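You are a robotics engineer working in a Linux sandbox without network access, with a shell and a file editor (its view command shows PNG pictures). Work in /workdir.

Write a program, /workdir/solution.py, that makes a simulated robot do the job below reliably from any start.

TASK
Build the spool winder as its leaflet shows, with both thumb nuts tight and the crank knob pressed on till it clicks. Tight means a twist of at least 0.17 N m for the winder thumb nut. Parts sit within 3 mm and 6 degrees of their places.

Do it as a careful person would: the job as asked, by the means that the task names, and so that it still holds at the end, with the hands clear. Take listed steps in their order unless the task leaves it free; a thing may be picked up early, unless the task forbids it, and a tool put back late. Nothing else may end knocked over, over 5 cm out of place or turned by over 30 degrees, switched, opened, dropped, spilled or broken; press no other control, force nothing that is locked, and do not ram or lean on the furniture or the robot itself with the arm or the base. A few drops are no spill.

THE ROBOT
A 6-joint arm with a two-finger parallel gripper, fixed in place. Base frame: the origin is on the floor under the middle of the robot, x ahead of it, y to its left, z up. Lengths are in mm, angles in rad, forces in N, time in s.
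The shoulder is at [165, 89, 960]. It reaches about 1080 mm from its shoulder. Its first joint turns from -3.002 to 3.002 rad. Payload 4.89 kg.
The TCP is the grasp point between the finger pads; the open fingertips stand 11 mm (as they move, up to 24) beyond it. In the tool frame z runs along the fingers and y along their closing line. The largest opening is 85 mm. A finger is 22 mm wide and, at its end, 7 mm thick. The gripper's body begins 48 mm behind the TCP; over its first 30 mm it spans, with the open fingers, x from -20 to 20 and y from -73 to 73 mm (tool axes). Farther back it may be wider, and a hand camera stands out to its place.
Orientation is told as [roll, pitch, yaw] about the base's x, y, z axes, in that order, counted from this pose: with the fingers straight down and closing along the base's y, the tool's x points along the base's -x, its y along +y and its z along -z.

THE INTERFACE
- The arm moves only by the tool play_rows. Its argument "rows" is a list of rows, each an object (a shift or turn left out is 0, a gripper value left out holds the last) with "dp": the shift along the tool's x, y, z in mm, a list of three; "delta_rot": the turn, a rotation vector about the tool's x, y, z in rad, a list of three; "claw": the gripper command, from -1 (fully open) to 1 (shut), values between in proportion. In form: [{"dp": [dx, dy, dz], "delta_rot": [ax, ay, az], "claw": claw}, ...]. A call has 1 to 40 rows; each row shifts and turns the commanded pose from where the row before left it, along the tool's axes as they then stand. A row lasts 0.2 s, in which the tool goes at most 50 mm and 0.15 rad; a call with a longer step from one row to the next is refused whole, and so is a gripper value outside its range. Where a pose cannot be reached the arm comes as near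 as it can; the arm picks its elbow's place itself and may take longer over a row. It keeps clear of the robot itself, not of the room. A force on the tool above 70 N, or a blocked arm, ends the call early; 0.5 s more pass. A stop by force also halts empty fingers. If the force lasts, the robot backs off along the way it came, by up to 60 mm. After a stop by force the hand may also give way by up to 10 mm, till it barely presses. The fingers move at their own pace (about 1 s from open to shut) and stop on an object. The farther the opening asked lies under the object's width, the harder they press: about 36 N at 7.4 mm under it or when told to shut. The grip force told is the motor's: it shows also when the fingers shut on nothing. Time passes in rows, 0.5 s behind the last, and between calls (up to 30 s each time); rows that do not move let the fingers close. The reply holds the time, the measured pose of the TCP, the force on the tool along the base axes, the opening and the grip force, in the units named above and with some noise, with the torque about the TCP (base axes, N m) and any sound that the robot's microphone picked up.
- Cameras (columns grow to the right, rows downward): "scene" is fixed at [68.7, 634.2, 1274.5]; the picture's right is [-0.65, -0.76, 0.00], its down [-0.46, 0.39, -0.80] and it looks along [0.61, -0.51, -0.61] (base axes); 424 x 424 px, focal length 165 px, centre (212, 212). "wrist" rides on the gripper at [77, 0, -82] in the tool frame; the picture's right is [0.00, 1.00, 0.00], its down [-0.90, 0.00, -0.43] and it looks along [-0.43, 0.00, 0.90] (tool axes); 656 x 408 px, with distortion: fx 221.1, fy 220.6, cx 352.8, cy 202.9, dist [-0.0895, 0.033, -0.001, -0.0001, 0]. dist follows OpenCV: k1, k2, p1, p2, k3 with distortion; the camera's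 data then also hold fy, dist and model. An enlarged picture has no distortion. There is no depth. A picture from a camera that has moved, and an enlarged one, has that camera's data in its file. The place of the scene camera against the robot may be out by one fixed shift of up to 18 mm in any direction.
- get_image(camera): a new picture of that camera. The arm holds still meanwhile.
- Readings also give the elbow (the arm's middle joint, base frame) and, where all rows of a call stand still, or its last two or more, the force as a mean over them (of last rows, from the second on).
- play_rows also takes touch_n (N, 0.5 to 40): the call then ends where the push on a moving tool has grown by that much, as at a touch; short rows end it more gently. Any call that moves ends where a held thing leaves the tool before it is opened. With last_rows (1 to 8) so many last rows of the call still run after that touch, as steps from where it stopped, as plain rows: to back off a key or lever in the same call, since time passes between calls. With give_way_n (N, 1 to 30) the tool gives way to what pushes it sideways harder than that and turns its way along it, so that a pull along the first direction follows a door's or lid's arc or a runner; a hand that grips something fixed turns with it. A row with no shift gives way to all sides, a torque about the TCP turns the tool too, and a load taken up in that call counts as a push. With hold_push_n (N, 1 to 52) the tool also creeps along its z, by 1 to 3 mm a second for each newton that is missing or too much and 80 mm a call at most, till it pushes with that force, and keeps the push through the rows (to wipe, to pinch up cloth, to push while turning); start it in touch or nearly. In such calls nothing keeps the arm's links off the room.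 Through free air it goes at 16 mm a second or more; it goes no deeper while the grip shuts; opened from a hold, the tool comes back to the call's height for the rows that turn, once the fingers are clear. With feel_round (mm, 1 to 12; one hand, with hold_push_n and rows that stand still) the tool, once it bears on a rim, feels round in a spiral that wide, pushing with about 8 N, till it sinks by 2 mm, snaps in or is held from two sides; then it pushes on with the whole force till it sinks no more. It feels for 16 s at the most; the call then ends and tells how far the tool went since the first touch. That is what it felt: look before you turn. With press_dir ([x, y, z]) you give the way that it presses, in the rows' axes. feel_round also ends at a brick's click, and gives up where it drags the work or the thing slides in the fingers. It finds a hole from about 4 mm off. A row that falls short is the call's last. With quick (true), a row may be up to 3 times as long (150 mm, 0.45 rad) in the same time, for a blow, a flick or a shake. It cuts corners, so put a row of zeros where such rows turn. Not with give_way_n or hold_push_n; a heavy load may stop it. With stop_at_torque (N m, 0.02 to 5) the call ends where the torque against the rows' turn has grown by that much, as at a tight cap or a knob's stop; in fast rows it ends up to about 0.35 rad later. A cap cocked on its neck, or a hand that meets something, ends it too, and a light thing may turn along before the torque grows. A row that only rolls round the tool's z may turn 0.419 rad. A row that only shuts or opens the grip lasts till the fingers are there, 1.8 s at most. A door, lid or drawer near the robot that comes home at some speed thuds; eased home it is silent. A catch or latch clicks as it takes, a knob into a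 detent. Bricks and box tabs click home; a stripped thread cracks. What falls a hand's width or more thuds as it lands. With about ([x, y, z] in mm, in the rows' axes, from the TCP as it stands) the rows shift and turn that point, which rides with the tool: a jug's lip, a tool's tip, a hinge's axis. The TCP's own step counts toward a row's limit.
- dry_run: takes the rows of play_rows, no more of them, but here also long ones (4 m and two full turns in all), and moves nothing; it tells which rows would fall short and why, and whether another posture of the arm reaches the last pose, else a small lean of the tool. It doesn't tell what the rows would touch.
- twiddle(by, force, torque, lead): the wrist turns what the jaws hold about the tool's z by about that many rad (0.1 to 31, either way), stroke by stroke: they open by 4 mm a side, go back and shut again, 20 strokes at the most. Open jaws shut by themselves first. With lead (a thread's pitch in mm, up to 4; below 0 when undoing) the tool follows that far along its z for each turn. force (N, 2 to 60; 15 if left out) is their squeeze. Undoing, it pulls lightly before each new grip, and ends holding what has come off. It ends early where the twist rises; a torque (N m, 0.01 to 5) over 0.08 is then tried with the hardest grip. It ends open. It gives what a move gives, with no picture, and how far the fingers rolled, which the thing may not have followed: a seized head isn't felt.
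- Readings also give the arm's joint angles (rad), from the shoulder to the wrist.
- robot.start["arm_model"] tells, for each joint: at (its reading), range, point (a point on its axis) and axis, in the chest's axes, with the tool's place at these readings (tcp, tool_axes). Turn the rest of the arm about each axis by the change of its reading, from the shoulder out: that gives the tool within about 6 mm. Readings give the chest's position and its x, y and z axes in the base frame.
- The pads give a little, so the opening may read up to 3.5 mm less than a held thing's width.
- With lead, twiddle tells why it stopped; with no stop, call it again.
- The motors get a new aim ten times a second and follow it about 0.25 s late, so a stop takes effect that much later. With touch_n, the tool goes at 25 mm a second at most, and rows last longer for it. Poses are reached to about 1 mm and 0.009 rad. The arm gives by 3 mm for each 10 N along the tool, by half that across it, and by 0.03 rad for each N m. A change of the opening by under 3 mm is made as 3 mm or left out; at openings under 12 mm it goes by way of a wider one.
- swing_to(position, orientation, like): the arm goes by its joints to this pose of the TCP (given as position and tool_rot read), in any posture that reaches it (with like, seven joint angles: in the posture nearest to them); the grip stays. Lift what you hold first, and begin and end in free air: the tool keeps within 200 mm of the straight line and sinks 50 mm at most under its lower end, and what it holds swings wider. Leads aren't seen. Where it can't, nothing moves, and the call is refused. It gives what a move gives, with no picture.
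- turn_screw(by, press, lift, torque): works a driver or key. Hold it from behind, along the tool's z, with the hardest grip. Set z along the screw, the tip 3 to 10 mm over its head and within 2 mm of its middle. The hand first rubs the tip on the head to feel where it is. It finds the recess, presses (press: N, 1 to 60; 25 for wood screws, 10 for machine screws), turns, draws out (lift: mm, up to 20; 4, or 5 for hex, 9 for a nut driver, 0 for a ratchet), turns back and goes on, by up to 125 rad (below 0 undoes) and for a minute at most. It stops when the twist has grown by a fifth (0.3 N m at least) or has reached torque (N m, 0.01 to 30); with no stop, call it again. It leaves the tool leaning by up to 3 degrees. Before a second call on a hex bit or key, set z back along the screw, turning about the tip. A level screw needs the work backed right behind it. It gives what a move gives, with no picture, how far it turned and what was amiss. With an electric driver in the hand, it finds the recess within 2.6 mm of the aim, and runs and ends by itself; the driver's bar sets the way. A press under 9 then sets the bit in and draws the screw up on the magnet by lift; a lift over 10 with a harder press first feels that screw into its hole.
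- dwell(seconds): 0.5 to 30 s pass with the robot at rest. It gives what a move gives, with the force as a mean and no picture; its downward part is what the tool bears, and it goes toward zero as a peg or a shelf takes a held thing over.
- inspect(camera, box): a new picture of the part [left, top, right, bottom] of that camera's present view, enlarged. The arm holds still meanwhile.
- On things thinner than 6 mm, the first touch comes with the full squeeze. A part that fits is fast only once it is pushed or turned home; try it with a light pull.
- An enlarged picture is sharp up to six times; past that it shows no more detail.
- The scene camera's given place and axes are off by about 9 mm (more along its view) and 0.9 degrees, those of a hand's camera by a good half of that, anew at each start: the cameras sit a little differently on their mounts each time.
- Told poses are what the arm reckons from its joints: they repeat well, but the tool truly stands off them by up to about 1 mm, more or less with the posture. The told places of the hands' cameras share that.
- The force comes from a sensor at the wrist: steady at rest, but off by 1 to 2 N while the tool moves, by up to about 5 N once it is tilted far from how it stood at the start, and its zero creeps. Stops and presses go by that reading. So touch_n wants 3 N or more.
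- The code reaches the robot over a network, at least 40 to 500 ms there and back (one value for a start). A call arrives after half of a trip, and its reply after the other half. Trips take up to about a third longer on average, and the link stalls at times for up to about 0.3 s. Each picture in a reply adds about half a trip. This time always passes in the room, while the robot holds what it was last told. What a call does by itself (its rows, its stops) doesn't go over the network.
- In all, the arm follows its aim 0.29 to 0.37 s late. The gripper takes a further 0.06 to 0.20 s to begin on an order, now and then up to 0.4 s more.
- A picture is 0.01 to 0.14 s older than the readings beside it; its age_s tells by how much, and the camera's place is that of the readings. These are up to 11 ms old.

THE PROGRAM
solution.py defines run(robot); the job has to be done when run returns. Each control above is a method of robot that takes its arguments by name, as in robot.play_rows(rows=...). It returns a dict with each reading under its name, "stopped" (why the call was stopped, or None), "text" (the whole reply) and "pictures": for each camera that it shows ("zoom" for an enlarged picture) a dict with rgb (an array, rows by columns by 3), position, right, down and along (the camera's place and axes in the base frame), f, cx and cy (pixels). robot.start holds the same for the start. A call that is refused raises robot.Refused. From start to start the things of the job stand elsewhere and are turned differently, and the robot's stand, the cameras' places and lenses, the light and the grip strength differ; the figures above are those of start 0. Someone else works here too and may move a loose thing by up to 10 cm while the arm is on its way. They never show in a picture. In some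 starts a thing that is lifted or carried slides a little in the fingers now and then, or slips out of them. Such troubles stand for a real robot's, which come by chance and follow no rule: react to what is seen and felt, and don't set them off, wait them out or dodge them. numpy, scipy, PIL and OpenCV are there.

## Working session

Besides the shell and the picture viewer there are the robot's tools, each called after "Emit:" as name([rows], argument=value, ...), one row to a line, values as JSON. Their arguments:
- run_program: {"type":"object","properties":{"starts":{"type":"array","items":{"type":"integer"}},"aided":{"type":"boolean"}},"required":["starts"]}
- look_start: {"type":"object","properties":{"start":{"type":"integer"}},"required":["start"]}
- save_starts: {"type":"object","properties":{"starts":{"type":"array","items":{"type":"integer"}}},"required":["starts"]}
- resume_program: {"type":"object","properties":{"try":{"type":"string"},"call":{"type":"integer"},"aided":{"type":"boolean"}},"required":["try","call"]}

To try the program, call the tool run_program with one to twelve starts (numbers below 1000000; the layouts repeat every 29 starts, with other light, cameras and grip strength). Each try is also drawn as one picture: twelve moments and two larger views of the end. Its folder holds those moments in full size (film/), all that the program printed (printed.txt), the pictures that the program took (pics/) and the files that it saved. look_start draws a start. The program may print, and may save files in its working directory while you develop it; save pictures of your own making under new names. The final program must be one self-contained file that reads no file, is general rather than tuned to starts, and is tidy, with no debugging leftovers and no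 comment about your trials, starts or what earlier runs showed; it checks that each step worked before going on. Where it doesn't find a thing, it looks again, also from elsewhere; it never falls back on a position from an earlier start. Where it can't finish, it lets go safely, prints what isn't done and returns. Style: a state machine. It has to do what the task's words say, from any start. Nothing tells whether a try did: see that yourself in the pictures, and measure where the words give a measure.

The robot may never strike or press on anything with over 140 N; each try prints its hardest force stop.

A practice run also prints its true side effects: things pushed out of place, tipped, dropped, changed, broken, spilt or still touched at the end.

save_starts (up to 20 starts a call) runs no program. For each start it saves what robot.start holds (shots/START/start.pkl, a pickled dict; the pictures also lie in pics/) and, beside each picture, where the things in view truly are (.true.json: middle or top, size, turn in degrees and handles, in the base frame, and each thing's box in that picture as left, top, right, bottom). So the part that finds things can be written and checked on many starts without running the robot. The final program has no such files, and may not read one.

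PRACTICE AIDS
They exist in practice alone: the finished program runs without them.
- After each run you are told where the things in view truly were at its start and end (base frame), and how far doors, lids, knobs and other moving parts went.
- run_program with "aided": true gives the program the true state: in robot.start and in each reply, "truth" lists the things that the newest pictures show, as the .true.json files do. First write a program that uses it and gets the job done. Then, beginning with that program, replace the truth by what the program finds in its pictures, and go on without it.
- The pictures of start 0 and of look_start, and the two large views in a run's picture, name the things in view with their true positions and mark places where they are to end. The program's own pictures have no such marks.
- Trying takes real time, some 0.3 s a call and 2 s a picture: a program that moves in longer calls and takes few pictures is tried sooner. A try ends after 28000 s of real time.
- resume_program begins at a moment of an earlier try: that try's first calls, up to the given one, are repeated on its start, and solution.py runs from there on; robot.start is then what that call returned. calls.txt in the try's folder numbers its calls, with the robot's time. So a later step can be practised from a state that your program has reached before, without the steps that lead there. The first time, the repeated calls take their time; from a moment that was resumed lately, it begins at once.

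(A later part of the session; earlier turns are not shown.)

```bash
cd /workdir; cat dev/p9_hand.py; cat dev/p6_find.py
```

```text
# ----------------------------------------------------------------------------- handling the parts

GOOD_TWIST, LEAST_TWIST = 0.26, 0.22    # N m that a nut should bear, and has to; the task asks for 0.17


class Hand:
    """Picks a part up, carries it and fits it."""

    def __init__(self, gauge):
        self.gauge, self.pilot, self.arm, self.world = gauge, gauge.pilot, gauge.arm, gauge.world
        self.part = self.held = self.plan = self.goal = None

    @property
    def holding(self):
        return self.part is not None and -5.0 < self.arm.opening - self.plan.hold.width < 2.5

    @property
    def gap(self):
        """How far the held part stands above its goal."""
        return (self.arm.pose @ self.held).p[2] - self.goal.p[2]

    def check_grip(self):
        if not self.holding:
            raise Setback("the fingers read %.0f mm: they do not hold the %s" % (self.arm.opening, self.part.kind.name))

    def pick(self, part, plan):
        arm, kind, tool = self.arm, part.kind, plan.pick.tool
        part.pose, part.fallen = tool @ plan.held, True
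        terrain, fingers = self.world.terrain(), tool.apply(hand_points(round(plan.pick.opening))[0])
        rise = 12.0 - min(terrain.hand_gap(tool, plan.pick.opening, terrain.ROOMY),
                          fingers[:, 2].min() - part.pose.apply(kind.points)[:, 2].max())
        self.pilot.travel(tool.shifted(UP * rise), terrain, opening=plan.pick.opening)
        if not self.gauge.last_look(part):
            raise Setback("the %s is no longer where it was measured" % kind.name)
        tool = part.pose @ plan.held.inverse()
        arm.settle(tool.shifted(UP * rise))
        if arm.move(tool, step=4.0, touch_n=6.0, rest=1) and arm.pose.p[2] > tool.p[2] + 1.5:
            raise Setback("the fingers met something %.0f mm above the grip" % (arm.pose.p[2] - tool.p[2]))
        if kind.width < THIN and part.pose.tilt > 1.0:
            arm.move(tool.shifted(UP * -2.0), step=0.5, touch_n=3.0)
        self.part, self.plan, self.held = part, plan, plan.held
        arm.set_opening(0.0)
        SHOW(arm, "grip")
        self.check_grip()
        self.held = self.centred(arm.pose.inverse() @ part.pose)
        self.pilot.go(arm.line(arm.aim, arm.aim.shifted(UP * 18.0), 6.0))
        self.check_grip()

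    def centred(self, held):
        """The pose that the closing pads give the part: midway between them."""
        if self.plan.hold.by_ends:
            return held.shifted(vec(0.0, -held.apply(self.part.kind.centre)[1], 0.0))
        point = held.p + held.axis * ((self.plan.hold.grip - held.p) @ held.axis)
        held = held.turned(swing_between(held.axis, held.axis * vec(1, 0, 1)), point).shifted(vec(0.0, -point[1], 0.0))
        if self.part.kind is BRIDGE:
            held = held.spun(-wrap(np.arctan2(-held.R[1, 0], held.R[1, 1]), np.pi))
        return held

    def carry(self, height):
        """Brings the part to this height over its goal, allowing for what it has slid in the fingers."""
        kind = self.part.kind
        self.goal = self.plan.goal
        over = self.goal.shifted(UP * (height + 12.0))
        self.pilot.travel(over @ self.held.inverse(), self.world.terrain(self.part), load=self.held.apply(kind.points))
        self.check_grip()
        self.held = self.gauge.in_hand(kind, self.held, self.plan.hold.grip)
        self.aim(height)

    def aim(self, height):
        self.arm.settle(self.goal.shifted(UP * height) @ self.held.inverse())
        self.check_grip()
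        LOG("aim", (self.world.kit.R.T @ ((self.arm.pose @ self.held).p - self.goal.p)).round(2))

    def lower(self, gap, force, step=1.5):
        """Goes down till the part stands at this gap or bears with this force."""
        self.arm.move(self.arm.aim.shifted(UP * (gap - self.gap)), step=step, touch_n=force)
        SHOW(self.arm, "lower gap %.1f" % self.gap)
        self.check_grip()

    def bear_down(self, poses, force, **options):
        """Follows the poses while the held part is kept pressed down with this force."""
        self.arm.follow(poses, hold_push_n=force, press_dir=(self.arm.aim.R.T @ -UP).tolist(), **options)
        self.arm.aim = self.arm.pose
        SHOW(self.arm, "bear gap %.1f" % self.gap)
        self.check_grip()

    def twisted(self, angle, centre=None):
        """The way of the tool that turns the held part about the vertical through its foot or the centre."""
        centre = (self.arm.pose @ self.held).p if centre is None else centre
        count = int(np.ceil(abs(angle) / 0.06))
        return [self.arm.aim.turned(UP * angle * k / count, centre) for k in range(1, count + 1)]

    def swing(self, angle, centre):
        """Turns the held, seated part, with the gears under it, about this centre."""
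        self.arm.follow(self.twisted(angle, centre), rest=1, touch_n=15.0)
        SHOW(self.arm, "swing %.2f" % angle)

    def slide_home(self, travel):
        """Lowers the part over its peg or into its hole. Where it bears on the rim, it is tried
        at places round about, and at last slid round under a push.
        """
        end, over = self.plan.place.drop or -1.5, self.arm.aim
        self.lower(end, 6.0)
        if self.gap > travel - 3.0:
            self.lower(end, 12.0, step=1.0)
        for radius, angle in (*grid([1.4], SPINS[::4]), *grid([2.8], SPINS[::2])):
            if self.gap > travel - 3.0:
                self.pilot.go([self.arm.aim.shifted(UP * 3.5)])
                self.arm.settle(Pose(vec(*over.p[:2], self.arm.aim.p[2]) + radius * heading(angle), over.R))
                self.lower(end, 7.0)
        if self.gap > travel - 3.0:
            self.pilot.go([self.arm.aim.shifted(UP * 3.5), Pose(vec(*over.p[:2], self.arm.aim.p[2] + 2.0), over.R)])
            self.bear_down([self.arm.aim] * 4, 9.0, feel_round=7.0)
            if self.gap > travel - 3.0:
                raise Setback("the %s does not find its way in" % self.part.kind.name)
            self.lower(end, 6.0)

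    def fit_loose(self, travel):
        """A part that catches on a shoulder on its way down is moved in a small circle under a light push."""
        self.slide_home(travel)
        drop = self.plan.place.drop
        for radius in (0.0, 1.0, 1.5):
            if self.gap > drop + 1.5 and radius:
                middle = self.arm.aim
                self.bear_down([middle.shifted(radius * heading(k * np.pi / 6)) for k in range(13)] + [middle], 4.0)
            if self.gap > drop + 1.5:
                self.lower(drop - 4.0, 12.0, step=1.0)

    def fit_gear(self, travel):
        """Where the teeth meet those of its neighbour, the gear is lifted and turned a little."""
        self.slide_home(travel)
        for angle in (0.1, 0.1, -0.3, -0.1):
            if self.gap < 1.5:
                break
            self.pilot.go([self.arm.aim.shifted(UP * 3.0)])
            self.pilot.go(self.twisted(angle))
            self.goal = self.goal.spun(angle)
            self.lower(-1.5, 6.0)

    def fit_pin(self, travel):
        self.slide_home(travel)
        self.lower(-6.0, 14.0, step=0.7)

    def fit_crank(self, travel):
        self.fit_loose(travel)
        angle = wrap(bearing(self.world.kit.R[:, 0]) - bearing(self.goal.R[:, 0]))
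        if self.gap < 2.5 and abs(angle) > 0.05:
            self.swing(angle, self.goal.p)
            self.goal = self.goal.spun(angle)

    def fit_hub(self, travel):
        """The hub's square socket is hidden: it is turned under a light push till it begins to sink."""
        self.lower(-1.5, 5.0)
        way, top = np.sign(self.arm.kin.solve(self.arm.pose)[1]) or 1.0, self.gap
        for _ in range(18):
            if self.gap < top - 1.0 or self.gap < travel - 2.0:
                self.lower(-2.5, 12.0, step=1.0)
                if self.gap < travel - 8.0:
                    return
                top = self.gap
            self.bear_down(self.twisted(0.18 * way), 3.0)
        raise Setback("the hub does not sink onto its square")

    def fit_knob(self, travel):
        self.slide_home(travel)
        if not self.arm.clicks:
            self.lower(-12.0, 30.0, step=0.7)

    def fingers_to(self, tool, opening):
        """Brings the empty fingers down to a pose at a seated part."""
        self.pilot.travel(tool.shifted(UP * 25.0), self.world.terrain(), opening=opening)
        if self.arm.move(tool, step=3.0, touch_n=6.0, rest=1) and self.arm.pose.p[2] > tool.p[2] + 1.5:
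            raise Setback("the fingers met something on their way down")
        self.arm.settle(tool)

    def run_down(self, tool, height):
        """Screws the nut down from this height till it stops; the tool's pose is for the seated nut."""
        for _ in range(6):
            self.arm.settle(tool.shifted(UP * height))
            stopped = self.arm.twiddle(by=31.0, force=15.0, torque=0.25, lead=1.0)
            SHOW(self.arm, "twiddle from %.1f to %.1f" % (height, self.arm.pose.p[2] - tool.p[2]))
            height = max(height - 2.5, 0.0)
            if stopped:
                return
        raise Setback("the nut turns without coming tight")

    def tighten(self, tool):
        """Turns the nut on in small steps with the hardest grip. Returns the twist that it has borne twice."""
        arm, opening, twists = self.arm, self.arm.opening, [0.0, 0.0]
        for _ in range(4):
            arm.settle(tool.turned(UP * 0.45, tool.p))
            rest, steps = arm.twist, 0
            arm.set_opening(0.0)
            while steps < 18 and sorted(twists)[-2] < GOOD_TWIST:
                self.pilot.go([arm.aim.turned(-UP * 0.05, tool.p)])
                twists, steps = twists + [arm.twist - rest], steps + 1
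            arm.set_opening(opening)
            LOG("twists", np.round(twists[-steps:], 2).tolist(), "rest", rest)
            if sorted(twists)[-2] >= GOOD_TWIST:
                break
        return sorted(twists)[-2]

    def press(self, tool):
        """Pushes down on a part with the shut fingertips; the tool's pose is for the first touch."""
        self.fingers_to(tool.shifted(UP * 8.0), 0.0)
        self.arm.move(tool.shifted(UP * -18.0), step=0.7, touch_n=38.0)
        SHOW(self.arm, "press")

    def push(self, tool, shift):
        """Slides a part before the shut fingertips. Returns how far they went."""
        self.fingers_to(tool, 0.0)
        self.arm.move(tool.shifted(shift), step=5.0, touch_n=10.0)
        SHOW(self.arm, "push")
        length = (self.arm.pose.p - tool.p) @ unit(shift)
        self.withdraw(30.0)
        return length

    def drag(self, tool, shift):
        """Sets the shut fingertips on a part and moves them aside under a light push."""
        arm = self.arm
        self.fingers_to(tool.shifted(UP * 3.0), 0.0)
        arm.follow([arm.aim] * 5 + arm.line(arm.aim, arm.aim.shifted(shift), 2.0), hold_push_n=4.0)
        SHOW(arm, "drag %.0f dz %.1f" % (norm(shift), arm.pose.p[2] - tool.p[2]))
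        arm.aim = arm.pose
        self.withdraw(30.0)

    def wind(self, tool, angle, centre):
        """Takes the seated knob with the tool at this pose and turns the crank by it."""
        self.fingers_to(tool, KNOB.width + 12.0)
        self.arm.set_opening(0.0)
        self.swing(angle, centre)
        self.arm.set_opening(KNOB.width + 12.0)

    def withdraw(self, height=15.0):
        self.pilot.go(self.arm.line(self.arm.aim, self.arm.aim.shifted(UP * height), 5.0))

    def set_down(self):
        self.lower(self.plan.place.drop or -4.0, 4.0)

    def put_back(self):
        """Returns the held part to where it was taken from."""
        self.goal, self.plan.place = self.part.pose, self.plan.pick
        self.pilot.travel(self.goal.shifted(UP * 50.0) @ self.held.inverse(), self.world.terrain(self.part),
                          load=self.held.apply(self.part.kind.points))
        self.set_down()
        self.release()
        self.withdraw()

    def let_go(self):
        self.part = None
        self.arm.set_opening(self.plan.pick.opening)
        self.withdraw()

    def release(self):
        part = self.part
        part.pose = (self.arm.pose @ self.held).shifted(-UP * min(self.gap, self.plan.place.drop))
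        part.fallen = part.pose.tilt > 0.3
        self.arm.set_opening(self.plan.place.opening)
        self.part = None


# ----------------------------------------------------------------------------- finding the parts

SEARCHED_X, SEARCHED_Y = (-510.0, 500.0), (-228.0, LEAFLET_FOOT[1])


def attitudes(kind, tilts, count):
    """Rotations with the part's axis at these tilts, each in that many directions."""
    spins = np.arange(24) * np.pi / 12 if kind.spin > np.pi else [0.0]
    for tilt in tilts:
        if kind.reversible and tilt > np.pi / 2:
            continue
        ways = 1 if np.sin(tilt) < 0.01 else count
        for way in range(ways // 2 if kind.reversible and tilt == np.pi / 2 else ways):
            for spin in spins:
                yield turn(heading(2 * np.pi * way / ways) * tilt) @ turn(UP * spin)


class Survey:
    """Finds the missing parts roughly in a set of pictures of the table.

    Parts of the fallen kinds may rest any way up, and on top of other things. Where earlier
    pictures from the same places are given, such parts are looked for in what has changed.
    Where a leaflet with its drawings may stand, only what has changed counts at all.
    """

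    def __init__(self, world, pictures, fallen, earlier=()):
        self.world, self.pictures, self.kit, self.fallen = world, pictures, world.kit, fallen
        self.earlier, self.terrain = dict(zip(pictures, earlier)), world.terrain(leaflet_foot=LEAFLET_FOOT[1])

    def known_solids(self):
        return [part.pose.apply(corners) for part in self.world.parts for corners in part.kind.bulk.corners]

    def levels(self, kind, points):
        return np.rint(self.terrain.levels(points)) if kind in self.fallen else self.world.ground(points)

    def views_of(self, point):
        """The pictures that show this point, the best first."""
        def border(picture):
            pixel = picture.project(point)
            return np.minimum(pixel, picture.size - pixel).min() / picture.scale_at(point)

        ranked = sorted(self.pictures, key=lambda p: -min(border(p), 50.0) - 40.0 * unit(p.camera.p - point)[2])
        return ranked[:1] + [picture for picture in ranked[1:3] if border(picture) > 12.0]

    def regions(self, picture, colour):
        """The masks' regions of this colour that no known thing explains."""
        scale = picture.f / (picture.camera.p[2] - self.kit.p[2])
        known = self.known_solids()
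        if colour == "black":
            value = picture.smooth.max(2)
            ground = cv2.morphologyEx(value, cv2.MORPH_CLOSE, np.ones((int(45 * scale),) * 2, np.uint8))
            mask = (value < 0.55 * ground) & (value - picture.smooth.min(2) < 0.45 * value)
            known.append(self.kit.apply(RACK.vertices))
        else:
            mask = likeness(picture.smooth, colour) > 0.5
        if self.earlier:
            strip = self.kit.apply(grid(SEARCHED_X, (LEAFLET_FOOT[0], LEAFLET_FOOT[1] + 60.0), [TABLE]))
            mask &= ~picture.covered([strip]) | (self.changes(picture) > 0)
        mask = (mask & ~picture.covered(known, 1.0)).astype(np.uint8)
        for operation, size in ((cv2.MORPH_CLOSE, 3.0), (cv2.MORPH_OPEN, 7.0)):
            disc = cv2.getStructuringElement(cv2.MORPH_ELLIPSE, (int(size * scale) | 1,) * 2)
            mask = cv2.morphologyEx(mask, operation, disc)
        return blobs(mask, 60 * scale ** 2)

    def changes(self, picture):
        """The mask of the pixels near which the picture differs from the earlier one, known parts aside."""
        if picture not in self.earlier:
            return np.ones(picture.size[::-1], np.uint8)
        before, scale = self.earlier[picture], picture.f / (picture.camera.p[2] - self.kit.p[2])
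        pixels = np.stack(np.meshgrid(*map(np.arange, picture.size)), -1)
        old = sample(before.smooth, before.project(picture.on_level(pixels, self.kit.p[2] + BOARD)))
        slack, least, near = (np.ones((int(size * scale) | 1,) * 2, np.uint8) for size in (5.0, 2.5, 26.0))
        change = np.maximum(picture.smooth - cv2.dilate(old, slack), cv2.erode(old, slack) - picture.smooth)
        mask = ((change / (old + 30.0)).max(2) > 0.12) & ~picture.covered(self.known_solids(), 2.0)
        return cv2.dilate(cv2.morphologyEx(mask.astype(np.uint8), cv2.MORPH_OPEN, least), near)

    def searched(self, points):
        x, y, _ = self.kit.inverse().apply(points).T
        return ((x > SEARCHED_X[0]) & (x < SEARCHED_X[1])
                & (y > SEARCHED_Y[0]) & (y < (SEARCHED_Y[1] if self.earlier else LEAFLET_FOOT[0] + 5.0))
                & np.any([picture.contains(picture.project(points)) for picture in self.pictures], axis=0))

    def resting_poses(self, kind, point, reach):
        """The ways that the part may stand, lie or lean on the board's edge about here."""
        grounds = self.levels(kind, [point] + [point + reach * heading(a) for a in np.arange(8) * np.pi / 4])
        levels, counts = np.unique(grounds, return_counts=True)
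        turns = [*attitudes(kind, (0.0,), 1)]
        if kind.lies:
            turns += attitudes(kind, (np.pi / 2,), max(12, 2 * int(0.8 * kind.radius)))
        if kind in self.fallen and kind.radius < 55.0:
            turns += attitudes(kind, (0.9, 1.3, 1.9, 2.3, np.pi), 4 if kind.spin > np.pi else 12)
        if kind.spin < np.pi and np.ptp(grounds) > 1.0:
            turns += attitudes(kind, (min(0.6, 7.0 / kind.radius),), 4)
        return [rest_on(kind, self.kit.R @ R, vec(*point[:2], level)) for R in turns
                for level in levels[np.argsort(-counts)[:3]]]

    def carried(self, kind, pose):
        """Whether the part at this pose rests on something, neither floating nor sunk."""
        points = pose.apply(kind.points)
        return -5.0 < (points[:, 2] - self.levels(kind, points)).min() < 3.0

    def fit_near(self, kind, point):
        """The best resting pose of the part with its centre about here."""
        pictures, reach = self.views_of(point), 7.0 + 0.3 * kind.radius
        blockers = self.world.blockers(point)[1:]
        maps = edge_maps(pictures, kind.shape.colour, point, kind.radius + reach)
        shifts = grid(span(reach, 0.6), span(reach, 0.6), [0])
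        ranked = search(kind.shape, self.resting_poses(kind, point, kind.radius), shifts, maps)
        ranked.sort(key=lambda item: not self.carried(kind, item[1]))
        fits = [refine(kind.shape, pose, pictures, (2, 2, 0.3, 0.03, 0.03, 0.15), pivot=kind.centre, blockers=blockers)
                for _, pose in ranked[:4]]
        return max(fits, key=lambda fit: fit.quality)

    def by_colour(self, kinds):
        """Fits of these kinds of one colour to the regions of that colour."""
        regions, found, seen = [], [], []
        for picture in self.pictures:
            for pixels in self.regions(picture, kinds[0].shape.colour):
                flat = picture.on_level(pixels, self.kit.p[2] - 8.0)
                if kinds[0] in self.fallen:
                    flat = picture.on_level(pixels, self.terrain.hit(picture.camera.p, flat.mean(0))[2])
                regions.append((picture.contains(pixels).all(), flat))
        for _, flat in sorted(regions, key=lambda region: (not region[0], -len(region[1]))):
            middle, extent = flat.mean(0), np.ptp(flat, axis=0).max()
            if self.searched(middle) and all(norm(middle - other) > 0.4 * size for other, size in seen):
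                seen.append((middle, extent))
                found += [(kind, self.fit_near(kind, middle)) for kind in kinds
                          if 0.6 * kind.radius < extent < 2.6 * kind.radius + 8.0]
        return found

    def hints(self, kind, picture, cells, size):
        """For each of these square cells of the table, the score and pose of the likeliest part in it."""
        shifts = grid(span(size / 2 + 1, 0.7), span(size / 2 + 1, 0.7), [0]) @ self.kit.R.T
        maps, changes = [EdgeMaps(picture, kind.shape.colour, self.kit.p)], self.changes(picture)
        for cell in cells:
            changed = sample(changes, picture.project(cell + shifts + UP * 10.0)[None])[0] > 0
            free = shifts[self.vacant(cell + shifts) & changed]
            if len(free):
                yield search(kind.shape, self.resting_poses(kind, cell, 0.7 * size), free, maps)[0]

    def by_outline(self, kind):
        """Fits of a part that only its edges tell from what lies under it."""
        size = 40.0 + min(kind.radius, 25.0)
        xs, ys = (np.arange(*limits, size) + size / 2 for limits in (SEARCHED_X, SEARCHED_Y))
        cells = self.kit.apply(grid(xs, ys, [BOARD]))
        views, hints = [self.views_of(cell)[0] for cell in cells], []
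        for picture in self.pictures:
            hints += self.hints(kind, picture, cells[[view is picture for view in views]], size)
        hints.sort(key=lambda hint: -hint[0])
        fits = [self.fit_near(kind, pose.apply(kind.centre)) for _, pose in hints[:16]]
        return [(kind, Fit(fit.pose, fit.quality - self.doubt(kind, fit.pose), fit.share)) for fit in fits]

    def doubt(self, kind, pose):
        """What fitted as well in the earlier pictures, or does so when shifted aside, is no part."""
        views = self.views_of(pose.apply(kind.centre))
        if self.earlier:
            return judge(kind.shape, pose, [self.earlier[view] for view in views]).quality
        ways = [self.kit.R @ heading(k * np.pi / 2) for k in range(4)] + [pose.axis, -pose.axis] * (pose.tilt > 1.0)
        return 0.7 * max(judge(kind.shape, pose.shifted(1.8 * kind.radius * way), views).quality for way in ways)

    def vacant(self, points):
        """Which of the points lie neither on a known part nor on the plate's lettering."""
        x, y, _ = self.kit.inverse().apply(points).T
        free = self.searched(points)
        if self.earlier:
            return free
        free &= ~((x > 10.0) & (x < 130.0) & (y > -52.0) & (y < -22.0))
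        for part in self.world.parts:
            local = (self.kit.inverse() @ part.pose).apply(part.kind.points)
            low, high = local.min(0) - 2.0, local.max(0) + 2.0
            free &= ~((x > low[0]) & (x < high[0]) & (y > low[1]) & (y < high[1]))
        return free

    def adopt(self, found, least, doubted):
        """Takes the best fits as parts, as many of each look as the kit holds."""
        for kind, fit in sorted(found, key=lambda item: -item[1].quality):
            part = Part(kind, fit.pose, fallen=kind in self.fallen)
            refuted = any(other.kind in lookalikes(kind) and norm(other.centre - part.centre) < 8.0
                          for other in doubted)
            if (fit.quality > least and self.world.lacks(kind) and not refuted
                    and not any(other.overlaps(part) for other in self.world.parts)):
                self.world.parts.append(part)
                LOG("adopt", kind.name, "%.2f" % fit.quality, self.kit.inverse().apply(part.centre).round(), "tilt %.0f" % np.degrees(part.pose.tilt)) if self.fallen else None

    def cloths(self):
        """The height of the cloths, as heaps over the large orange and teal patches."""
        cover = np.zeros(Terrain.SIZE, np.uint8)
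        known = self.known_solids()
        for picture in self.pictures:
            hue = np.maximum(likeness(picture.smooth, "rust"), likeness(picture.smooth, "teal")) > 0.5
            rows, columns = np.nonzero(hue & ~picture.covered(known, 4.0))
            local = self.kit.inverse().apply(picture.on_level(np.column_stack([columns, rows]), self.kit.p[2] - 10.0))
            beside = np.abs(local[:, 0] - np.mean(BOARD_X)) > np.ptp(BOARD_X) / 2 + 10.0
            local = local[beside | (local[:, 1] > BOARD_Y[1] + 10.0)]
            cells = np.clip(np.rint(local[:, :2] - Terrain.CORNER).astype(int), 0, np.array(Terrain.SIZE[::-1]) - 1)
            cover[cells[:, 1], cells[:, 0]] = 1
        cover = cv2.morphologyEx(cover, cv2.MORPH_CLOSE, np.ones((5, 5), np.uint8))
        cover = cv2.morphologyEx(cover, cv2.MORPH_OPEN, np.ones((11, 11), np.uint8))
        return TABLE + np.minimum(2.0 * cv2.distanceTransform(cover, cv2.DIST_L2, 3), 75.0)

    def run(self, doubted):
        for kinds in ([CRANK_GEAR, CRANK], [DOUBLE_GEAR], [IDLER_GEAR], [SPINDLE_GEAR], [NUT], [ROLLER], [PILLAR, KNOB],
                      [POST], [BRIDGE]):
            if any(map(self.world.lacks, kinds)):
                self.adopt(self.by_colour([*filter(self.world.lacks, kinds)]), 0.15, doubted)
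        for kind in filter(self.world.lacks, (HUB, SPACER, AXLE) + (PILLAR, KNOB) * bool(self.earlier)):
            self.adopt(self.by_outline(kind), 0.2, doubted)
```

```bash
cd /workdir; cat dev/p1_core.py
```

```text
"""Builds the spool winder as its leaflet shows.

Lengths are in mm and angles in rad. A pose is a position and a rotation matrix in the base
frame. The kit frame has its origin on the base plate's top, midway between the two studs,
with x along the row of axles, y away from the robot and z up.
"""
from copy import copy
from dataclasses import dataclass
from enum import Enum, auto
from functools import lru_cache
from itertools import chain, islice, product

import cv2
import numpy as np
from scipy import ndimage
from scipy.optimize import least_squares
from scipy.spatial.transform import Rotation

# ----------------------------------------------------------------------------- geometry

UP = np.array([0.0, 0.0, 1.0])
TOOL_DOWN = np.diag([-1.0, 1.0, -1.0])


def vec(*values):
    return np.array(values, float)


def norm(v):
    return float(np.linalg.norm(v))


def unit(v):
    return v / max(norm(v), 1e-12)


def wrap(angle, period=2 * np.pi):
    return (angle + period / 2) % period - period / 2


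def turn(rotvec):
    return cv2.Rodrigues(np.array(rotvec, float))[0]


def rotvec_of(matrix):
    return Rotation.from_matrix(matrix).as_rotvec()


def heading(angle):
    return vec(np.cos(angle), np.sin(angle), 0.0)


def bearing(v):
    return float(np.arctan2(v[1], v[0]))


def angle_between(a, b):
    return float(np.arctan2(norm(np.cross(a, b)), np.dot(a, b)))


def swing_between(a, b):
    """The shortest rotation vector that takes direction a to direction b."""
    normal = np.cross(a, b)
    if norm(normal) < 1e-9:
        normal = np.cross(a, vec(0.6, 0.8, 0.0))
    return unit(normal) * angle_between(a, b)


def frame_along(axis):
    """A rotation whose z is the given direction."""
    return turn(swing_between(UP, axis))


def tool_rotation(yaw, lean=0.0):
    """Fingers down, the camera looking towards yaw; lean swings the tips that way."""
    return turn(UP * yaw) @ turn([0.0, -lean, 0.0]) @ TOOL_DOWN


@dataclass
class Pose:
    p: np.ndarray
    R: np.ndarray

    def __matmul__(self, other):
        return Pose(self.p + self.R @ other.p, self.R @ other.R)

    def inverse(self):
        return Pose(-self.R.T @ self.p, self.R.T)

    def apply(self, points):
        return np.asarray(points, float) @ self.R.T + self.p

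    def shifted(self, by):
        return Pose(self.p + by, self.R)

    def turned(self, rotvec, about):
        R = turn(rotvec)
        return Pose(about + R @ (self.p - about), R @ self.R)

    def spun(self, angle):
        return Pose(self.p, self.R @ turn(UP * angle))

    @property
    def axis(self):
        return self.R[:, 2]

    @property
    def tilt(self):
        return angle_between(self.axis, UP)


class Setback(Exception):
    """A step did not work; the message says what was seen or felt."""


# ----------------------------------------------------------------------------- the arm

MAX_OPENING = 85.0
MAST = vec(-80.0, -200.0)    # the upright pole on the robot's own stand
CAMERA_IN_TOOL = Pose(vec(77.0, 0.0, -82.0),
                      np.array([[0.0, -0.9028, -0.43], [1.0, 0.0, 0.0], [0.0, -0.43, 0.9028]]))


def fingertip(opening):
    """How far the fingertips stand beyond the TCP at this opening."""
    return float(np.sqrt(57.5 ** 2 - (opening / 2 - 5.7) ** 2) - 33.0)


class Kinematics:
    """Reach and wrist limits of the arm, from the model that the robot gives."""

    def __init__(self, start):
        model = start["arm_model"]
        point, side = np.array(model["point"]), np.array(model["axis"][1])

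        def in_plane(v):
            return norm(v - side * (v @ side))

        self.origin = np.array(start["chest position"]) + point[0]
        self.upper = in_plane(point[3] - point[1])
        self.fore = in_plane(point[4] - point[3])
        self.fore_offset = (point[4] - point[0]) @ side
        self.offset = (point[5] - point[0]) @ side
        self.link = abs((point[6] - point[5]) @ np.array(model["axis"][5]))
        self.hand = abs((np.array(model["tcp"]) - point[5]) @ np.array(model["axis"][6]))
        self.roll_limit = model["range"][6][1]
        self.declined = []

    def azimuth(self, point):
        return bearing(point - self.origin)

    def wrist(self, pose):
        return pose.p - self.hand * pose.axis - self.origin

    def mast_gap(self, elbow, end, side):
        """How far the elbow and the forearm, which runs from there to the end, stay from the mast."""
        mast, fore = MAST - self.origin[:2], (end - elbow)[:2]
        nearest = elbow[:2] + fore * np.clip((mast - elbow[:2]) @ fore / max(fore @ fore, 1.0), 0.0, 1.0)
        joint = min(norm(mast - (elbow + side * aside)[:2]) for aside in (0.0, self.offset))
        return min(joint - 135.0, norm(mast - nearest) - 82.0)

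    def solve(self, pose):
        """The spare reach, the wrist's roll and balls that enclose the wrist and forearm."""
        wrist = self.wrist(pose)
        radius = max(norm(wrist[:2]), self.offset + 1.0)
        out = heading(bearing(wrist) - np.arcsin(self.offset / radius))
        side = np.cross(UP, out)
        link = unit(np.cross(pose.axis, side))
        front = -pose.R[:, 0]
        roll = np.arctan2(np.cross(link, front) @ pose.axis, front @ link)
        knuckle = wrist - self.link * link
        end = knuckle - side * (self.offset - self.fore_offset)
        span = np.hypot(end @ out, end[2])
        cosine = (self.upper ** 2 + span ** 2 - self.fore ** 2) / (2 * self.upper * span)
        rise = np.arctan2(end[2], end @ out) + np.arccos(np.clip(cosine, -1.0, 1.0))
        elbow = self.upper * (out * np.cos(rise) + UP * np.sin(rise)) + side * self.fore_offset
        spare = min(self.upper + self.fore - 12.0 - span, span - 170.0, self.mast_gap(elbow, end, side))
        if (abs(pose.axis @ side) > 0.85 or end @ out < 120.0
                or any(norm(wrist - place) < 35.0 for place in self.declined)):
            spare = min(spare, -50.0)
        balls = [wrist, wrist + 30 * link, knuckle, knuckle - 30 * link, (knuckle + end) / 2,
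                 end - side * 30] + [end + (elbow - end) * k for k in (0.0, 0.15, 0.3, 0.45, 0.6)]
        return spare, float(roll), np.array(balls) + self.origin

    def allows(self, pose, roll_margin=0.15):
        spare, roll, _ = self.solve(pose)
        return spare > 0 and abs(roll) < self.roll_limit - roll_margin


class Arm:
    """Moves the tool in the base frame and keeps track of the commanded pose."""

    def __init__(self, robot):
        self.robot = robot
        self.kin = Kinematics(robot.start)
        self.reply = robot.start
        self.aim = self.pose
        self.clicks = 0

    @property
    def pose(self):
        angles = Rotation.from_euler("xyz", self.reply["tool_rot"])
        return Pose(np.array(self.reply["position"], float), angles.as_matrix() @ TOOL_DOWN)

    @property
    def opening(self):
        return float(self.reply["opening"])

    @property
    def twist(self):
        """The torque on the tool about the vertical, in N m."""
        return float(self.reply["ft_torque"][2])

    def note(self, reply):
        self.reply = reply
        sounds = [line for line in reply["text"].splitlines() if line.startswith("heard")]
        self.clicks += any("snap" in sound or "click" in sound for sound in sounds)

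    def line(self, start, goal, step, turn_step=0.12):
        """Poses along a straight line, without the start."""
        rotvec = rotvec_of(goal.R @ start.R.T)
        count = int(max(1, np.ceil(norm(goal.p - start.p) / step), np.ceil(norm(rotvec) / turn_step)))
        return [Pose(start.p + (goal.p - start.p) * k / count, turn(rotvec * k / count) @ start.R)
                for k in range(1, count + 1)]

    def arc(self, start, goal, step=40.0):
        """Poses round the first joint, turning the wrist the way that its limits allow."""
        def coordinates(pose):
            swing = swing_between(-UP, pose.axis)
            azimuth = self.kin.azimuth(pose.p)
            roll = self.kin.solve(pose)[1]
            yaw = bearing(-(turn(-swing) @ pose.R)[:, 0])
            yaw = azimuth - roll + wrap(yaw - azimuth + roll)
            swing = turn(-UP * azimuth) @ swing
            return vec(azimuth, norm((pose.p - self.kin.origin)[:2]), pose.p[2], yaw, *swing[:2])

        def pose_at(c):
            swing = turn(UP * c[0]) @ vec(c[4], c[5], 0.0)
            place = self.kin.origin * vec(1, 1, 0) + heading(c[0]) * c[1] + UP * c[2]
            return Pose(place, turn(swing) @ tool_rotation(c[3]))

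        first, last = coordinates(start), coordinates(goal)
        count = 1
        while True:
            poses = [pose_at(first + (last - first) * k / count) for k in range(count + 1)]
            longest = max(max(norm(b.p - a.p) / step, norm(rotvec_of(b.R @ a.R.T)) / 0.13)
                          for a, b in zip(poses, poses[1:]))
            if longest <= 1.0:
                return poses[1:-1] + [goal]
            count = max(count + 1, int(count * longest))

    def follow(self, poses, opening=None, rest=0, **options):
        """Plays the poses as rows. Returns why the arm stopped early, or None."""
        poses = list(poses)
        poses += [poses[-1] if poses else self.aim] * rest
        for first in range(0, len(poses), 40):
            chunk = [self.aim] + poses[first:first + 40]
            rows = [{"dp": (a.R.T @ (b.p - a.p)).tolist(), "delta_rot": rotvec_of(a.R.T @ b.R).tolist()}
                    for a, b in zip(chunk, chunk[1:])]
            if opening is not None:
                rows[0]["claw"] = float(np.clip(1 - 2 * opening / MAX_OPENING, -1, 1))
            self.note(self.robot.play_rows(rows=rows, **options))
            self.aim = chunk[-1]
            if self.reply["stopped"]:
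                self.aim = self.pose
                return self.reply["stopped"]
        return None

    def move(self, goal, step=40.0, **options):
        return self.follow(self.line(self.aim, goal, step), **options)

    def settle(self, goal):
        """Goes to a nearby pose in free air, taking up what the measured pose lacks."""
        for _ in range(3):
            self.aim = self.pose
            if np.abs(goal.p - self.aim.p).max() < 0.6 and norm(rotvec_of(goal.R @ self.aim.R.T)) < 0.007:
                break
            stopped = self.follow(self.line(self.aim, goal, 8.0, 0.06), rest=1)
            if stopped:
                raise Setback("the arm stopped while it took aim: " + stopped)
        self.aim = self.pose

    def set_opening(self, opening):
        self.follow([self.aim], opening=opening)

    def twiddle(self, **options):
        """Screws down what stands between the jaws. Returns whether it came to a stop."""
        self.note(self.robot.twiddle(**options))
        self.aim = self.pose
        return bool(self.reply["stopped"])


# ----------------------------------------------------------------------------- pictures

class Picture:
    """An undistorted picture with its camera's pose (x right, y down, z along the view)."""

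    def __init__(self, data, mount_error, gains, opening):
        self.smooth = cv2.GaussianBlur(np.asarray(data["rgb"], np.float32) * np.asarray(gains, np.float32), (0, 0), 0.9)
        self.f, self.centre = float(data["f"]), vec(data["cx"], data["cy"])
        axes = np.column_stack([data["right"], data["down"], data["along"]])
        self.told = Pose(np.array(data["position"], float), Rotation.from_matrix(axes).as_matrix())
        self.camera = self.told @ mount_error
        self.size = np.array(self.smooth.shape[1::-1])
        self.tool = self.told @ CAMERA_IN_TOOL.inverse()
        self.blockers = [(finger_shape(opening), self.tool)]

    def project(self, points):
        q = (np.asarray(points, float) - self.camera.p) @ self.camera.R
        return self.centre + self.f * q[..., :2] / np.maximum(q[..., 2:], 1.0) - 0.5

    def rays(self, pixels):
        xy = (np.asarray(pixels, float) + 0.5 - self.centre) / self.f
        return np.concatenate([xy, np.ones_like(xy[..., :1])], -1) @ self.camera.R.T

    def on_level(self, pixels, z):
        rays = self.rays(pixels)
        return self.camera.p + rays * (z - self.camera.p[2]) / np.minimum(rays[..., 2:], -1e-6)

    def scale_at(self, point):
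        """Pixels per mm at this point."""
        return self.f / max((point - self.camera.p) @ self.camera.axis, 1.0)

    def contains(self, pixels, margin=2):
        return np.all((pixels > margin) & (pixels < self.size - 1 - margin), axis=-1)

    def around(self, point, radius):
        """The part of the picture that shows the ball of this radius."""
        middle, half = self.project(point), 1.15 * radius * self.scale_at(point)
        low = np.clip(middle - half, 0, self.size - 8).astype(int)
        high = np.clip(middle + half, low + 8, self.size).astype(int)
        part = copy(self)
        part.smooth, part.centre, part.size = self.smooth[low[1]:high[1], low[0]:high[0]], self.centre - low, high - low
        return part

    def covered(self, solids, margin=0.0):
        """The mask of the pixels that these convex solids, given by their corners, cover."""
        mask = np.zeros(self.size[::-1], np.uint8)
        for corners in solids:
            if ((corners - self.camera.p) @ self.camera.axis).min() > 10.0:
                outline = cv2.convexHull(np.rint(self.project(corners)).astype(np.int32))
                cv2.fillConvexPoly(mask, outline, 1)
                cv2.polylines(mask, [outline], True, 1, 1 + int(2 * margin * self.scale_at(corners.mean(0))))
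        return mask > 0


class Eye:
    """The wrist camera."""

    def __init__(self, robot, arm):
        self.robot, self.arm = robot, arm
        self.lens = robot.start["pictures"]["wrist"]
        self.size = np.array(self.lens["rgb"].shape[1::-1])
        self.mount_error = Pose(np.zeros(3), np.eye(3))
        self.gains = np.ones(3)

    def raw_pixels(self, points, tool):
        camera = tool @ CAMERA_IN_TOOL @ self.mount_error
        q = (np.asarray(points, float) - camera.p) @ camera.R
        xy = np.clip(q[:, :2] / np.maximum(q[:, 2:], 1.0), -1.8, 1.8)
        r2 = (xy ** 2).sum(1, keepdims=True)
        k1, k2 = self.lens["dist"][:2]
        return vec(self.lens["cx"], self.lens["cy"]) + self.lens["f"] * xy * (1 + k1 * r2 + k2 * r2 ** 2)

    def take(self, box):
        reply = self.robot.inspect(camera="wrist", box=[float(b) for b in box])
        return Picture(reply["pictures"]["zoom"], self.mount_error, self.gains, self.arm.opening)

    def frame(self, points):
        """An enlarged picture that holds these points."""
        pixels = np.clip(self.raw_pixels(points, self.arm.pose), 0, self.size)
        middle = (pixels.min(0) + pixels.max(0)) / 2
        half = np.maximum((pixels.max(0) - pixels.min(0)) / 2, self.size / 12)
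        middle = np.clip(middle, half, self.size - half)
        return self.take(np.r_[middle - half, middle + half])

    def close_up(self, point, radius):
        """An enlarged picture of the ball of this radius."""
        across = frame_along(unit(point - self.arm.pose.apply(CAMERA_IN_TOOL.p)))
        ring = [across @ heading(a) for a in np.arange(12) * np.pi / 6]
        return self.frame(point + radius * np.array(ring))

    @staticmethod
    def viewpoint(point, yaw, slant, distance, lean):
        """The tool pose whose camera sees the point from this slant off the vertical."""
        R = tool_rotation(yaw, lean)
        sight = heading(yaw) * np.sin(slant) - UP * np.cos(slant)
        return Pose(point - sight * distance - R @ CAMERA_IN_TOOL.p, R)
```

```bash
cd /workdir; cat dev/mk.sh; dev/mk.sh; python3 -c "import ast;ast.parse(open('solution.py').read());print('ok')"; wc -l solution.py; cat dev/final.py
```

```text
#!/bin/bash
# usage: mk.sh [patch.py]   (dev build)
cd /workdir; cat dev/p[0-9a-z]_*.py dev/devlib.py $1 > solution.py; python3 -m py_compile solution.py && echo built
built
ok
2690 solution.py
"""clean build -> solution.py (or argv[1]); reports unused names and long lines"""
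import glob,re,ast,sys,collections
out=sys.argv[1] if len(sys.argv)>1 else '/workdir/solution.py'
src=''.join(open(f).read() for f in sorted(glob.glob('/workdir/dev/p[0-9a-z]_*.py')))
src=''.join(l for l in src.splitlines(True) if not re.match(r'\s*(LOG|LOGPLAN|SHOW|TAG)\(',l))
assert not re.search(r'\b(LOG|LOGPLAN|SHOW|TAG|traceback|truth)\b',src)
tree=ast.parse(src); compile(src,out,'exec'); open(out,'w').write(src)
loads=collections.Counter(n.id for n in ast.walk(tree) if isinstance(n,ast.Name) and isinstance(n.ctx,ast.Load))
attrs=collections.Counter(n.attr for n in ast.walk(tree) if isinstance(n,ast.Attribute) and isinstance(n.ctx,ast.Load))
states={n.lower() for n in re.findall(r'(\w+) = auto\(\)',src)}
for n in ast.walk(tree):
    if isinstance(n,(ast.Import,ast.ImportFrom)):
        for a in n.names:
            if not loads[(a.asname or a.name)]: print('unused import',a.name)
    if isinstance(n,(ast.FunctionDef,ast.ClassDef)) and not loads[n.name] and not attrs[n.name] and not n.name.startswith('__') and n.name not in states|{'run'}: print('unused def',n.name)
    if isinstance(n,ast.Attribute) and isinstance(n.ctx,ast.Store) and not attrs[n.attr]: print('unused attr',n.attr,n.lineno)
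    if isinstance(n,ast.FunctionDef):
        L={m.id for m in ast.walk(n) if isinstance(m,ast.Name) and isinstance(m.ctx,ast.Load)}
        for m in ast.walk(n):
            if isinstance(m,ast.Name) and isinstance(m.ctx,ast.Store) and m.id not in L and m.id!='_': print('unused var',n.name,m.id)
        for a in n.args.args:
            if a.arg not in L and a.arg!='self': print('unused arg',n.name,a.arg)
for n in tree.body:
    if isinstance(n,ast.Assign):
        for m in ast.walk(n):
            if isinstance(m,ast.Name) and isinstance(m.ctx,ast.Store) and not loads[m.id]: print('unused const',m.id)
L=src.splitlines(); print(len(L),'lines;',sum(len(l)>120 for l in L),'over 120')
```

Emit:
run_program(starts=[25,28,36], aided=true)

```text
start 25: the program ran to its end; ended at 2162 s after 907 calls; force stops 0; side effects: none; picture: runs/039_start25/film.png
truly, at the start (base frame, mm): steel axle middle [806.0, 171.0, 776.0], turned -45.0 degrees; steel axle middle [836.0, 141.0, 776.0], turned -45.0 degrees; steel axle middle [865.0, 112.0, 776.0], turned -45.0 degrees; steel axle middle [895.0, 82.0, 776.0], turned -45.0 degrees; gear spacer middle [615.0, -24.0, 755.0], turned 50.0 degrees; gear spacer middle [684.0, -131.0, 755.0], turned 48.0 degrees; bridge pillar middle [871.0, 299.0, 757.0], turned 155.0 degrees; crank gear middle [358.0, 595.0, 777.0], turned -118.0 degrees; double gear middle [284.0, 478.0, 765.0], turned -66.0 degrees; idler gear middle [308.0, 276.0, 759.0], turned 125.0 degrees; spindle gear middle [241.0, 383.0, 773.0], turned 13.0 degrees; gear bridge middle [497.0, 155.0, 764.0], turned -45.0 degrees; winder crank middle [690.0, -12.0, 763.0], turned 141.0 degrees; spool hub middle [742.0, -76.0, 780.0],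 turned -45.0 degrees; guide post middle [925.0, 52.0, 810.0], turned -45.0 degrees; guide roller middle [634.0, -71.0, 757.0], turned 164.0 degrees
truly, at the end (base frame, mm): steel axle middle [572.0, 257.0, 780.0], turned -34.0 degrees; steel axle middle [612.0, 217.0, 780.0], turned -26.0 degrees; crank gear middle [531.0, 298.0, 795.0], turned 135.0 degrees; double gear middle [571.0, 257.0, 781.0], turned -80.0 degrees; idler gear middle [613.0, 217.0, 787.0], turned 71.0 degrees; spindle gear middle [643.0, 187.0, 801.0], turned -31.0 degrees; gear bridge middle [585.0, 244.0, 804.0], turned -45.0 degrees; winder crank middle [543.0, 287.0, 824.0], turned -45.0 degrees; spool hub middle [643.0, 187.0, 841.0], turned -30.0 degrees; guide post middle [622.0, 290.0, 812.0], turned -30.0 degrees; guide roller middle [621.0, 290.0, 860.0], turned -166.0 degrees; winder thumb nut middle [489.0, 341.0, 816.0], turned -37.0 degrees; crank knob middle [558.0, 272.0, 836.0], turned 96.0 degrees; winder base middle [595.0, 253.0, 786.0], turned -45.0 degrees; winder kit board middle [565.0, 221.0, 751.0], turned -45.0 degrees; towel middle [753.0, 430.0, 767.0], its own corners [[711.0, 388.0, 741.0], [804.0, 382.0, 759.0], [724.0, 370.0, 790.0], [671.0, 522.0, 741.0]], 22% lying open
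Setback in FIT: the arm stopped on its way: stopped in row 1: the held thing left the tool; the commanded pose is now the measured one
A thumb nut bears a twist of 0.27 N m.
A thumb nut bears a twist of 0.24 N m.
The spool winder is built.
calls 907 pics 192 clock 2161.4 real 1137

start 28: the program ran to its end; ended at 1748 s after 741 calls; force stops 0; side effects: none; picture: runs/039_start28/film.png
truly, at the start (base frame, mm): steel axle middle [599.0, 591.0, 776.0], turned 0.0 degrees; steel axle middle [641.0, 591.0, 776.0], turned 0.0 degrees; steel axle middle [683.0, 591.0, 776.0], turned 0.0 degrees; steel axle middle [725.0, 591.0, 776.0], turned 0.0 degrees; gear spacer middle [340.0, 598.0, 755.0], turned 109.0 degrees; gear spacer middle [589.0, 311.0, 755.0], turned -139.0 degrees; bridge pillar middle [787.0, 635.0, 757.0], turned 83.0 degrees; bridge pillar middle [690.0, 645.0, 749.0], turned -3.0 degrees; crank gear middle [17.0, 575.0, 779.0], turned 86.0 degrees; double gear middle [131.0, 450.0, 765.0], turned -169.0 degrees; idler gear middle [175.0, 586.0, 759.0], turned 13.0 degrees; spindle gear middle [53.0, 328.0, 773.0], turned -24.0 degrees; gear bridge middle [392.0, 361.0, 764.0], turned 0.0 degrees; winder crank middle [634.0, 380.0, 763.0], turned -127.0 degrees; spool hub middle [711.0, 292.0, 780.0], turned 101.0 degrees; guide post middle [767.0, 591.0, 810.0], turned 0.0 degrees
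truly, at the end (base frame, mm): steel axle middle [374.0, 485.0, 780.0], turned 13.0 degrees; steel axle middle [431.0, 485.0, 780.0], turned 16.0 degrees; gear spacer middle [431.0, 485.0, 771.0], turned 95.0 degrees; bridge pillar middle [529.0, 485.0, 782.0], turned -156.0 degrees; bridge pillar middle [256.0, 486.0, 782.0], turned -11.0 degrees; crank gear middle [316.0, 486.0, 795.0], turned 91.0 degrees; double gear middle [374.0, 485.0, 781.0], turned -173.0 degrees; idler gear middle [431.0, 485.0, 787.0], turned -35.0 degrees; spindle gear middle [474.0, 485.0, 801.0], turned -44.0 degrees; gear bridge middle [393.0, 485.0, 804.0], turned 0.0 degrees; winder crank middle [332.0, 486.0, 824.0], turned 0.0 degrees; spool hub middle [474.0, 485.0, 841.0], turned 137.0 degrees; guide post middle [387.0, 543.0, 812.0], turned 0.0 degrees; guide roller middle [387.0, 543.0, 860.0], turned -167.0 degrees; winder thumb nut middle [256.0, 486.0, 816.0], turned 19.0 degrees; winder thumb nut middle [528.0, 485.0, 816.0], turned -55.0 degrees
Setback in LOCATE: the arm fell short of a pose
Setback in LOCATE: the arm fell short of a pose
A thumb nut bears a twist of 0.30 N m.
A thumb nut bears a twist of 0.29 N m.
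The spool winder is built.
calls 741 pics 187 clock 1747.5 real 864

start 36: the program ran to its end; ended at 1721 s after 804 calls; force stops 0; side effects: none; picture: runs/039_start36/film.png
truly, at the start (base frame, mm): steel axle middle [599.0, 691.0, 776.0], turned 0.0 degrees; gear spacer middle [518.0, 503.0, 755.0], turned -9.0 degrees; bridge pillar middle [506.0, 409.0, 766.0], turned 35.0 degrees; crank gear middle [130.0, 621.0, 779.0], turned -90.0 degrees; double gear middle [4.0, 537.0, 765.0], turned 73.0 degrees; idler gear middle [155.0, 455.0, 759.0], turned 126.0 degrees; spindle gear middle [77.0, 434.0, 773.0], turned 101.0 degrees; gear bridge middle [392.0, 461.0, 764.0], turned 0.0 degrees; winder crank middle [538.0, 751.0, 754.0], turned -21.0 degrees; spool hub middle [649.0, 389.0, 780.0], turned -176.0 degrees; guide post middle [767.0, 691.0, 810.0], turned 0.0 degrees; guide roller middle [689.0, 603.0, 757.0], turned 6.0 degrees; winder thumb nut middle [591.0, 520.0, 756.0], turned -160.0 degrees; winder thumb nut middle [790.0, 402.0, 756.0], turned -92.0 degrees; crank knob middle [650.0, 787.0, 750.0], turned -165.0 degrees; winder kit board middle [394.0, 556.0, 751.0], turned 0.0 degrees
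truly, at the end (base frame, mm): steel axle middle [373.0, 586.0, 780.0], turned -2.0 degrees; steel axle middle [431.0, 586.0, 780.0], turned -15.0 degrees; gear spacer middle [430.0, 586.0, 771.0], turned -38.0 degrees; bridge pillar middle [528.0, 586.0, 782.0], turned 34.0 degrees; crank gear middle [316.0, 586.0, 795.0], turned -87.0 degrees; double gear middle [373.0, 585.0, 781.0], turned 34.0 degrees; idler gear middle [431.0, 586.0, 787.0], turned 101.0 degrees; spindle gear middle [473.0, 585.0, 801.0], turned 22.0 degrees; gear bridge middle [392.0, 585.0, 804.0], turned 0.0 degrees; winder crank middle [332.0, 586.0, 824.0], turned 3.0 degrees; spool hub middle [473.0, 585.0, 841.0], turned 112.0 degrees; guide post middle [386.0, 644.0, 812.0], turned 30.0 degrees; guide roller middle [386.0, 643.0, 860.0], turned 36.0 degrees; winder thumb nut middle [256.0, 586.0, 816.0], turned -157.0 degrees; winder thumb nut middle [528.0, 586.0, 816.0], turned -87.0 degrees; crank knob middle [353.0, 587.0, 836.0], turned -147.0 degrees
Setback in FIT: the arm stopped on its way: stopped in row 4: the held thing left the tool; the commanded pose is now the measured one
A thumb nut bears a twist of 0.32 N m.
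A thumb nut bears a twist of 0.28 N m.
The spool winder is built.
calls 804 pics 194 clock 1721.4 real 902
```

```bash
cd /workdir; grep -n -B12 -A6 "fell short" runs/039_start28/log.txt | cut -c1-220 | head -80; grep -n "twists" runs/039_start25/log.txt | cut -c1-250
```

```text
95-last look q 0.57 share 1.00 [-0.15 -0.43  0.02]
96-   grip F [ 0.5 -1.9  1.2] T [0.24, 0.08, 0.04] op 19.9 t 603.9 
97-in hand q 0.59 share 0.56 [-0.    0.26 -0.29] [ 0.  -0.2 -0. ]
98-aim [ 0.04 -0.69 33.29]
99-   lower gap -0.1 F [ 0.4 -1.5  1.3] T [0.22, 0.05, 0.04] op 19.9 t 618.9 
100-on seat q 0.47 [ 0.38 -0.25 -0.03] tilt 0.3
101-== 9:SIGHT spindle gear call 329 clock 629.7 real 255
102-sight q 0.72 [-0.07 -0.1   0.19] spin -0
103-   !! call 337 9:LOCATE out of reach, approached as far as the arm can: row 6 (row 6: the arm would meet the robot's body; short by 5.0 mm and 0.105 rad)
104-   !! call 338 9:LOCATE out of reach, approached as far as the arm can: row 1 (row 1: the arm would meet the robot's body; short by 3.0 mm and 0.052 rad)
105-   !! call 339 9:LOCATE out of reach, approached as far as the arm can: row 1 (row 1: the arm would meet the robot's body; short by 3.0 mm and 0.052 rad)
106-   !! call 340 9:LOCATE out of reach, approached as far as the arm can: row 1 (row 1: the arm would meet the robot's body; short by 3.0 mm and 0.052 rad)
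107:Setback in LOCATE: the arm fell short of a pose
108-== 9:RECOVER spindle gear call 340 clock 650.9 real 261
109-   !! call 344 9:LOCATE out of reach, approached as far as the arm can: row 4 (row 4: the arm would meet the robot's body; short by 3.0 mm and 0.07 rad)
110-   !! call 345 9:LOCATE out of reach, approached as far as the arm can: row 1 (row 1: the arm would meet the robot's body; short by 3.0 mm and 0.052 rad)
111-   !! call 346 9:LOCATE out of reach, approached as far as the arm can: row 1 (row 1: the arm would meet the robot's body; short by 3.0 mm and 0.052 rad)
112-   !! call 347 9:LOCATE out of reach, approached as far as the arm can: row 1 (row 1: the arm would meet the robot's body; short by 3.0 mm and 0.052 rad)
113-   !! call 348 9:LOCATE out of reach, approached as far as the arm can: row 1 (row 1: the arm would meet the robot's body; short by 3.0 mm and 0.052 rad)
114-   !! call 349 9:LOCATE out of reach, approached as far as the arm can: row 1 (row 1: the arm would meet the robot's body; short by 3.0 mm and 0.052 rad)
115-   !! call 350 9:LOCATE out of reach, approached as far as the arm can: row 1 (row 1: the arm would meet the robot's body; short by 3.0 mm and 0.052 rad)
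116:Setback in LOCATE: the arm fell short of a pose
117-== 9:RECOVER spindle gear call 350 clock 663.2 real 265
118-locate spindle gear 2 False q 0.43 lead 0.35 tilt 0
119-locate spindle gear 2 True q 0.43 lead 0.23 tilt 0
120-plan spindle gear cost 0.53 slant 0 lean 0 0  open 32.0 32.0 drop 0.0 
121-last look q 0.49 share 1.00 [ 0.09 -0.51  0.  ]
122-   grip F [-0.4 -2.3  0.8] T [0.35, -0.08, 0.04] op 19.9 t 687.1 
163:twists [0.19, 0.16, 0.12, 0.15, 0.2, 0.2, 0.19, 0.22, 0.18, 0.15, 0.13, 0.2, 0.23, 0.22, 0.27, 0.2, 0.21, 0.18] rest -0.02
164:twists [0.14, 0.14, 0.16, 0.12, 0.12, 0.16, 0.18, 0.19, 0.22, 0.2, 0.17, 0.15, 0.09, 0.17, 0.25, 0.22, 0.23, 0.21] rest 0.0
165:twists [0.19, 0.22, 0.2, 0.13, 0.13, 0.11, 0.14, 0.19, 0.24, 0.22, 0.21, 0.18, 0.17, 0.13, 0.2, 0.23, 0.27] rest -0.01
182:twists [0.24, 0.26, 0.24, 0.17, 0.18, 0.14, 0.15, 0.1, 0.15, 0.17, 0.21, 0.15, 0.17, 0.15, 0.14, 0.15, 0.17, 0.22] rest -0.01
183:twists [0.16, 0.22, 0.18, 0.24, 0.22, 0.17, 0.17, 0.13, 0.11, 0.18, 0.18, 0.2, 0.19, 0.19, 0.17, 0.16, 0.16, 0.2] rest -0.01
184:twists [0.14, 0.2, 0.21, 0.21, 0.22, 0.19, 0.17, 0.13, 0.08, 0.12, 0.17, 0.19, 0.21, 0.19, 0.08, 0.16, 0.13, 0.17] rest 0.0
185:twists [0.16, 0.07, 0.18, 0.23, 0.24, 0.2, 0.18, 0.16, 0.11, 0.09, 0.09, 0.17, 0.23, 0.2, 0.12, 0.14, 0.12, 0.15] rest 0.01
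```

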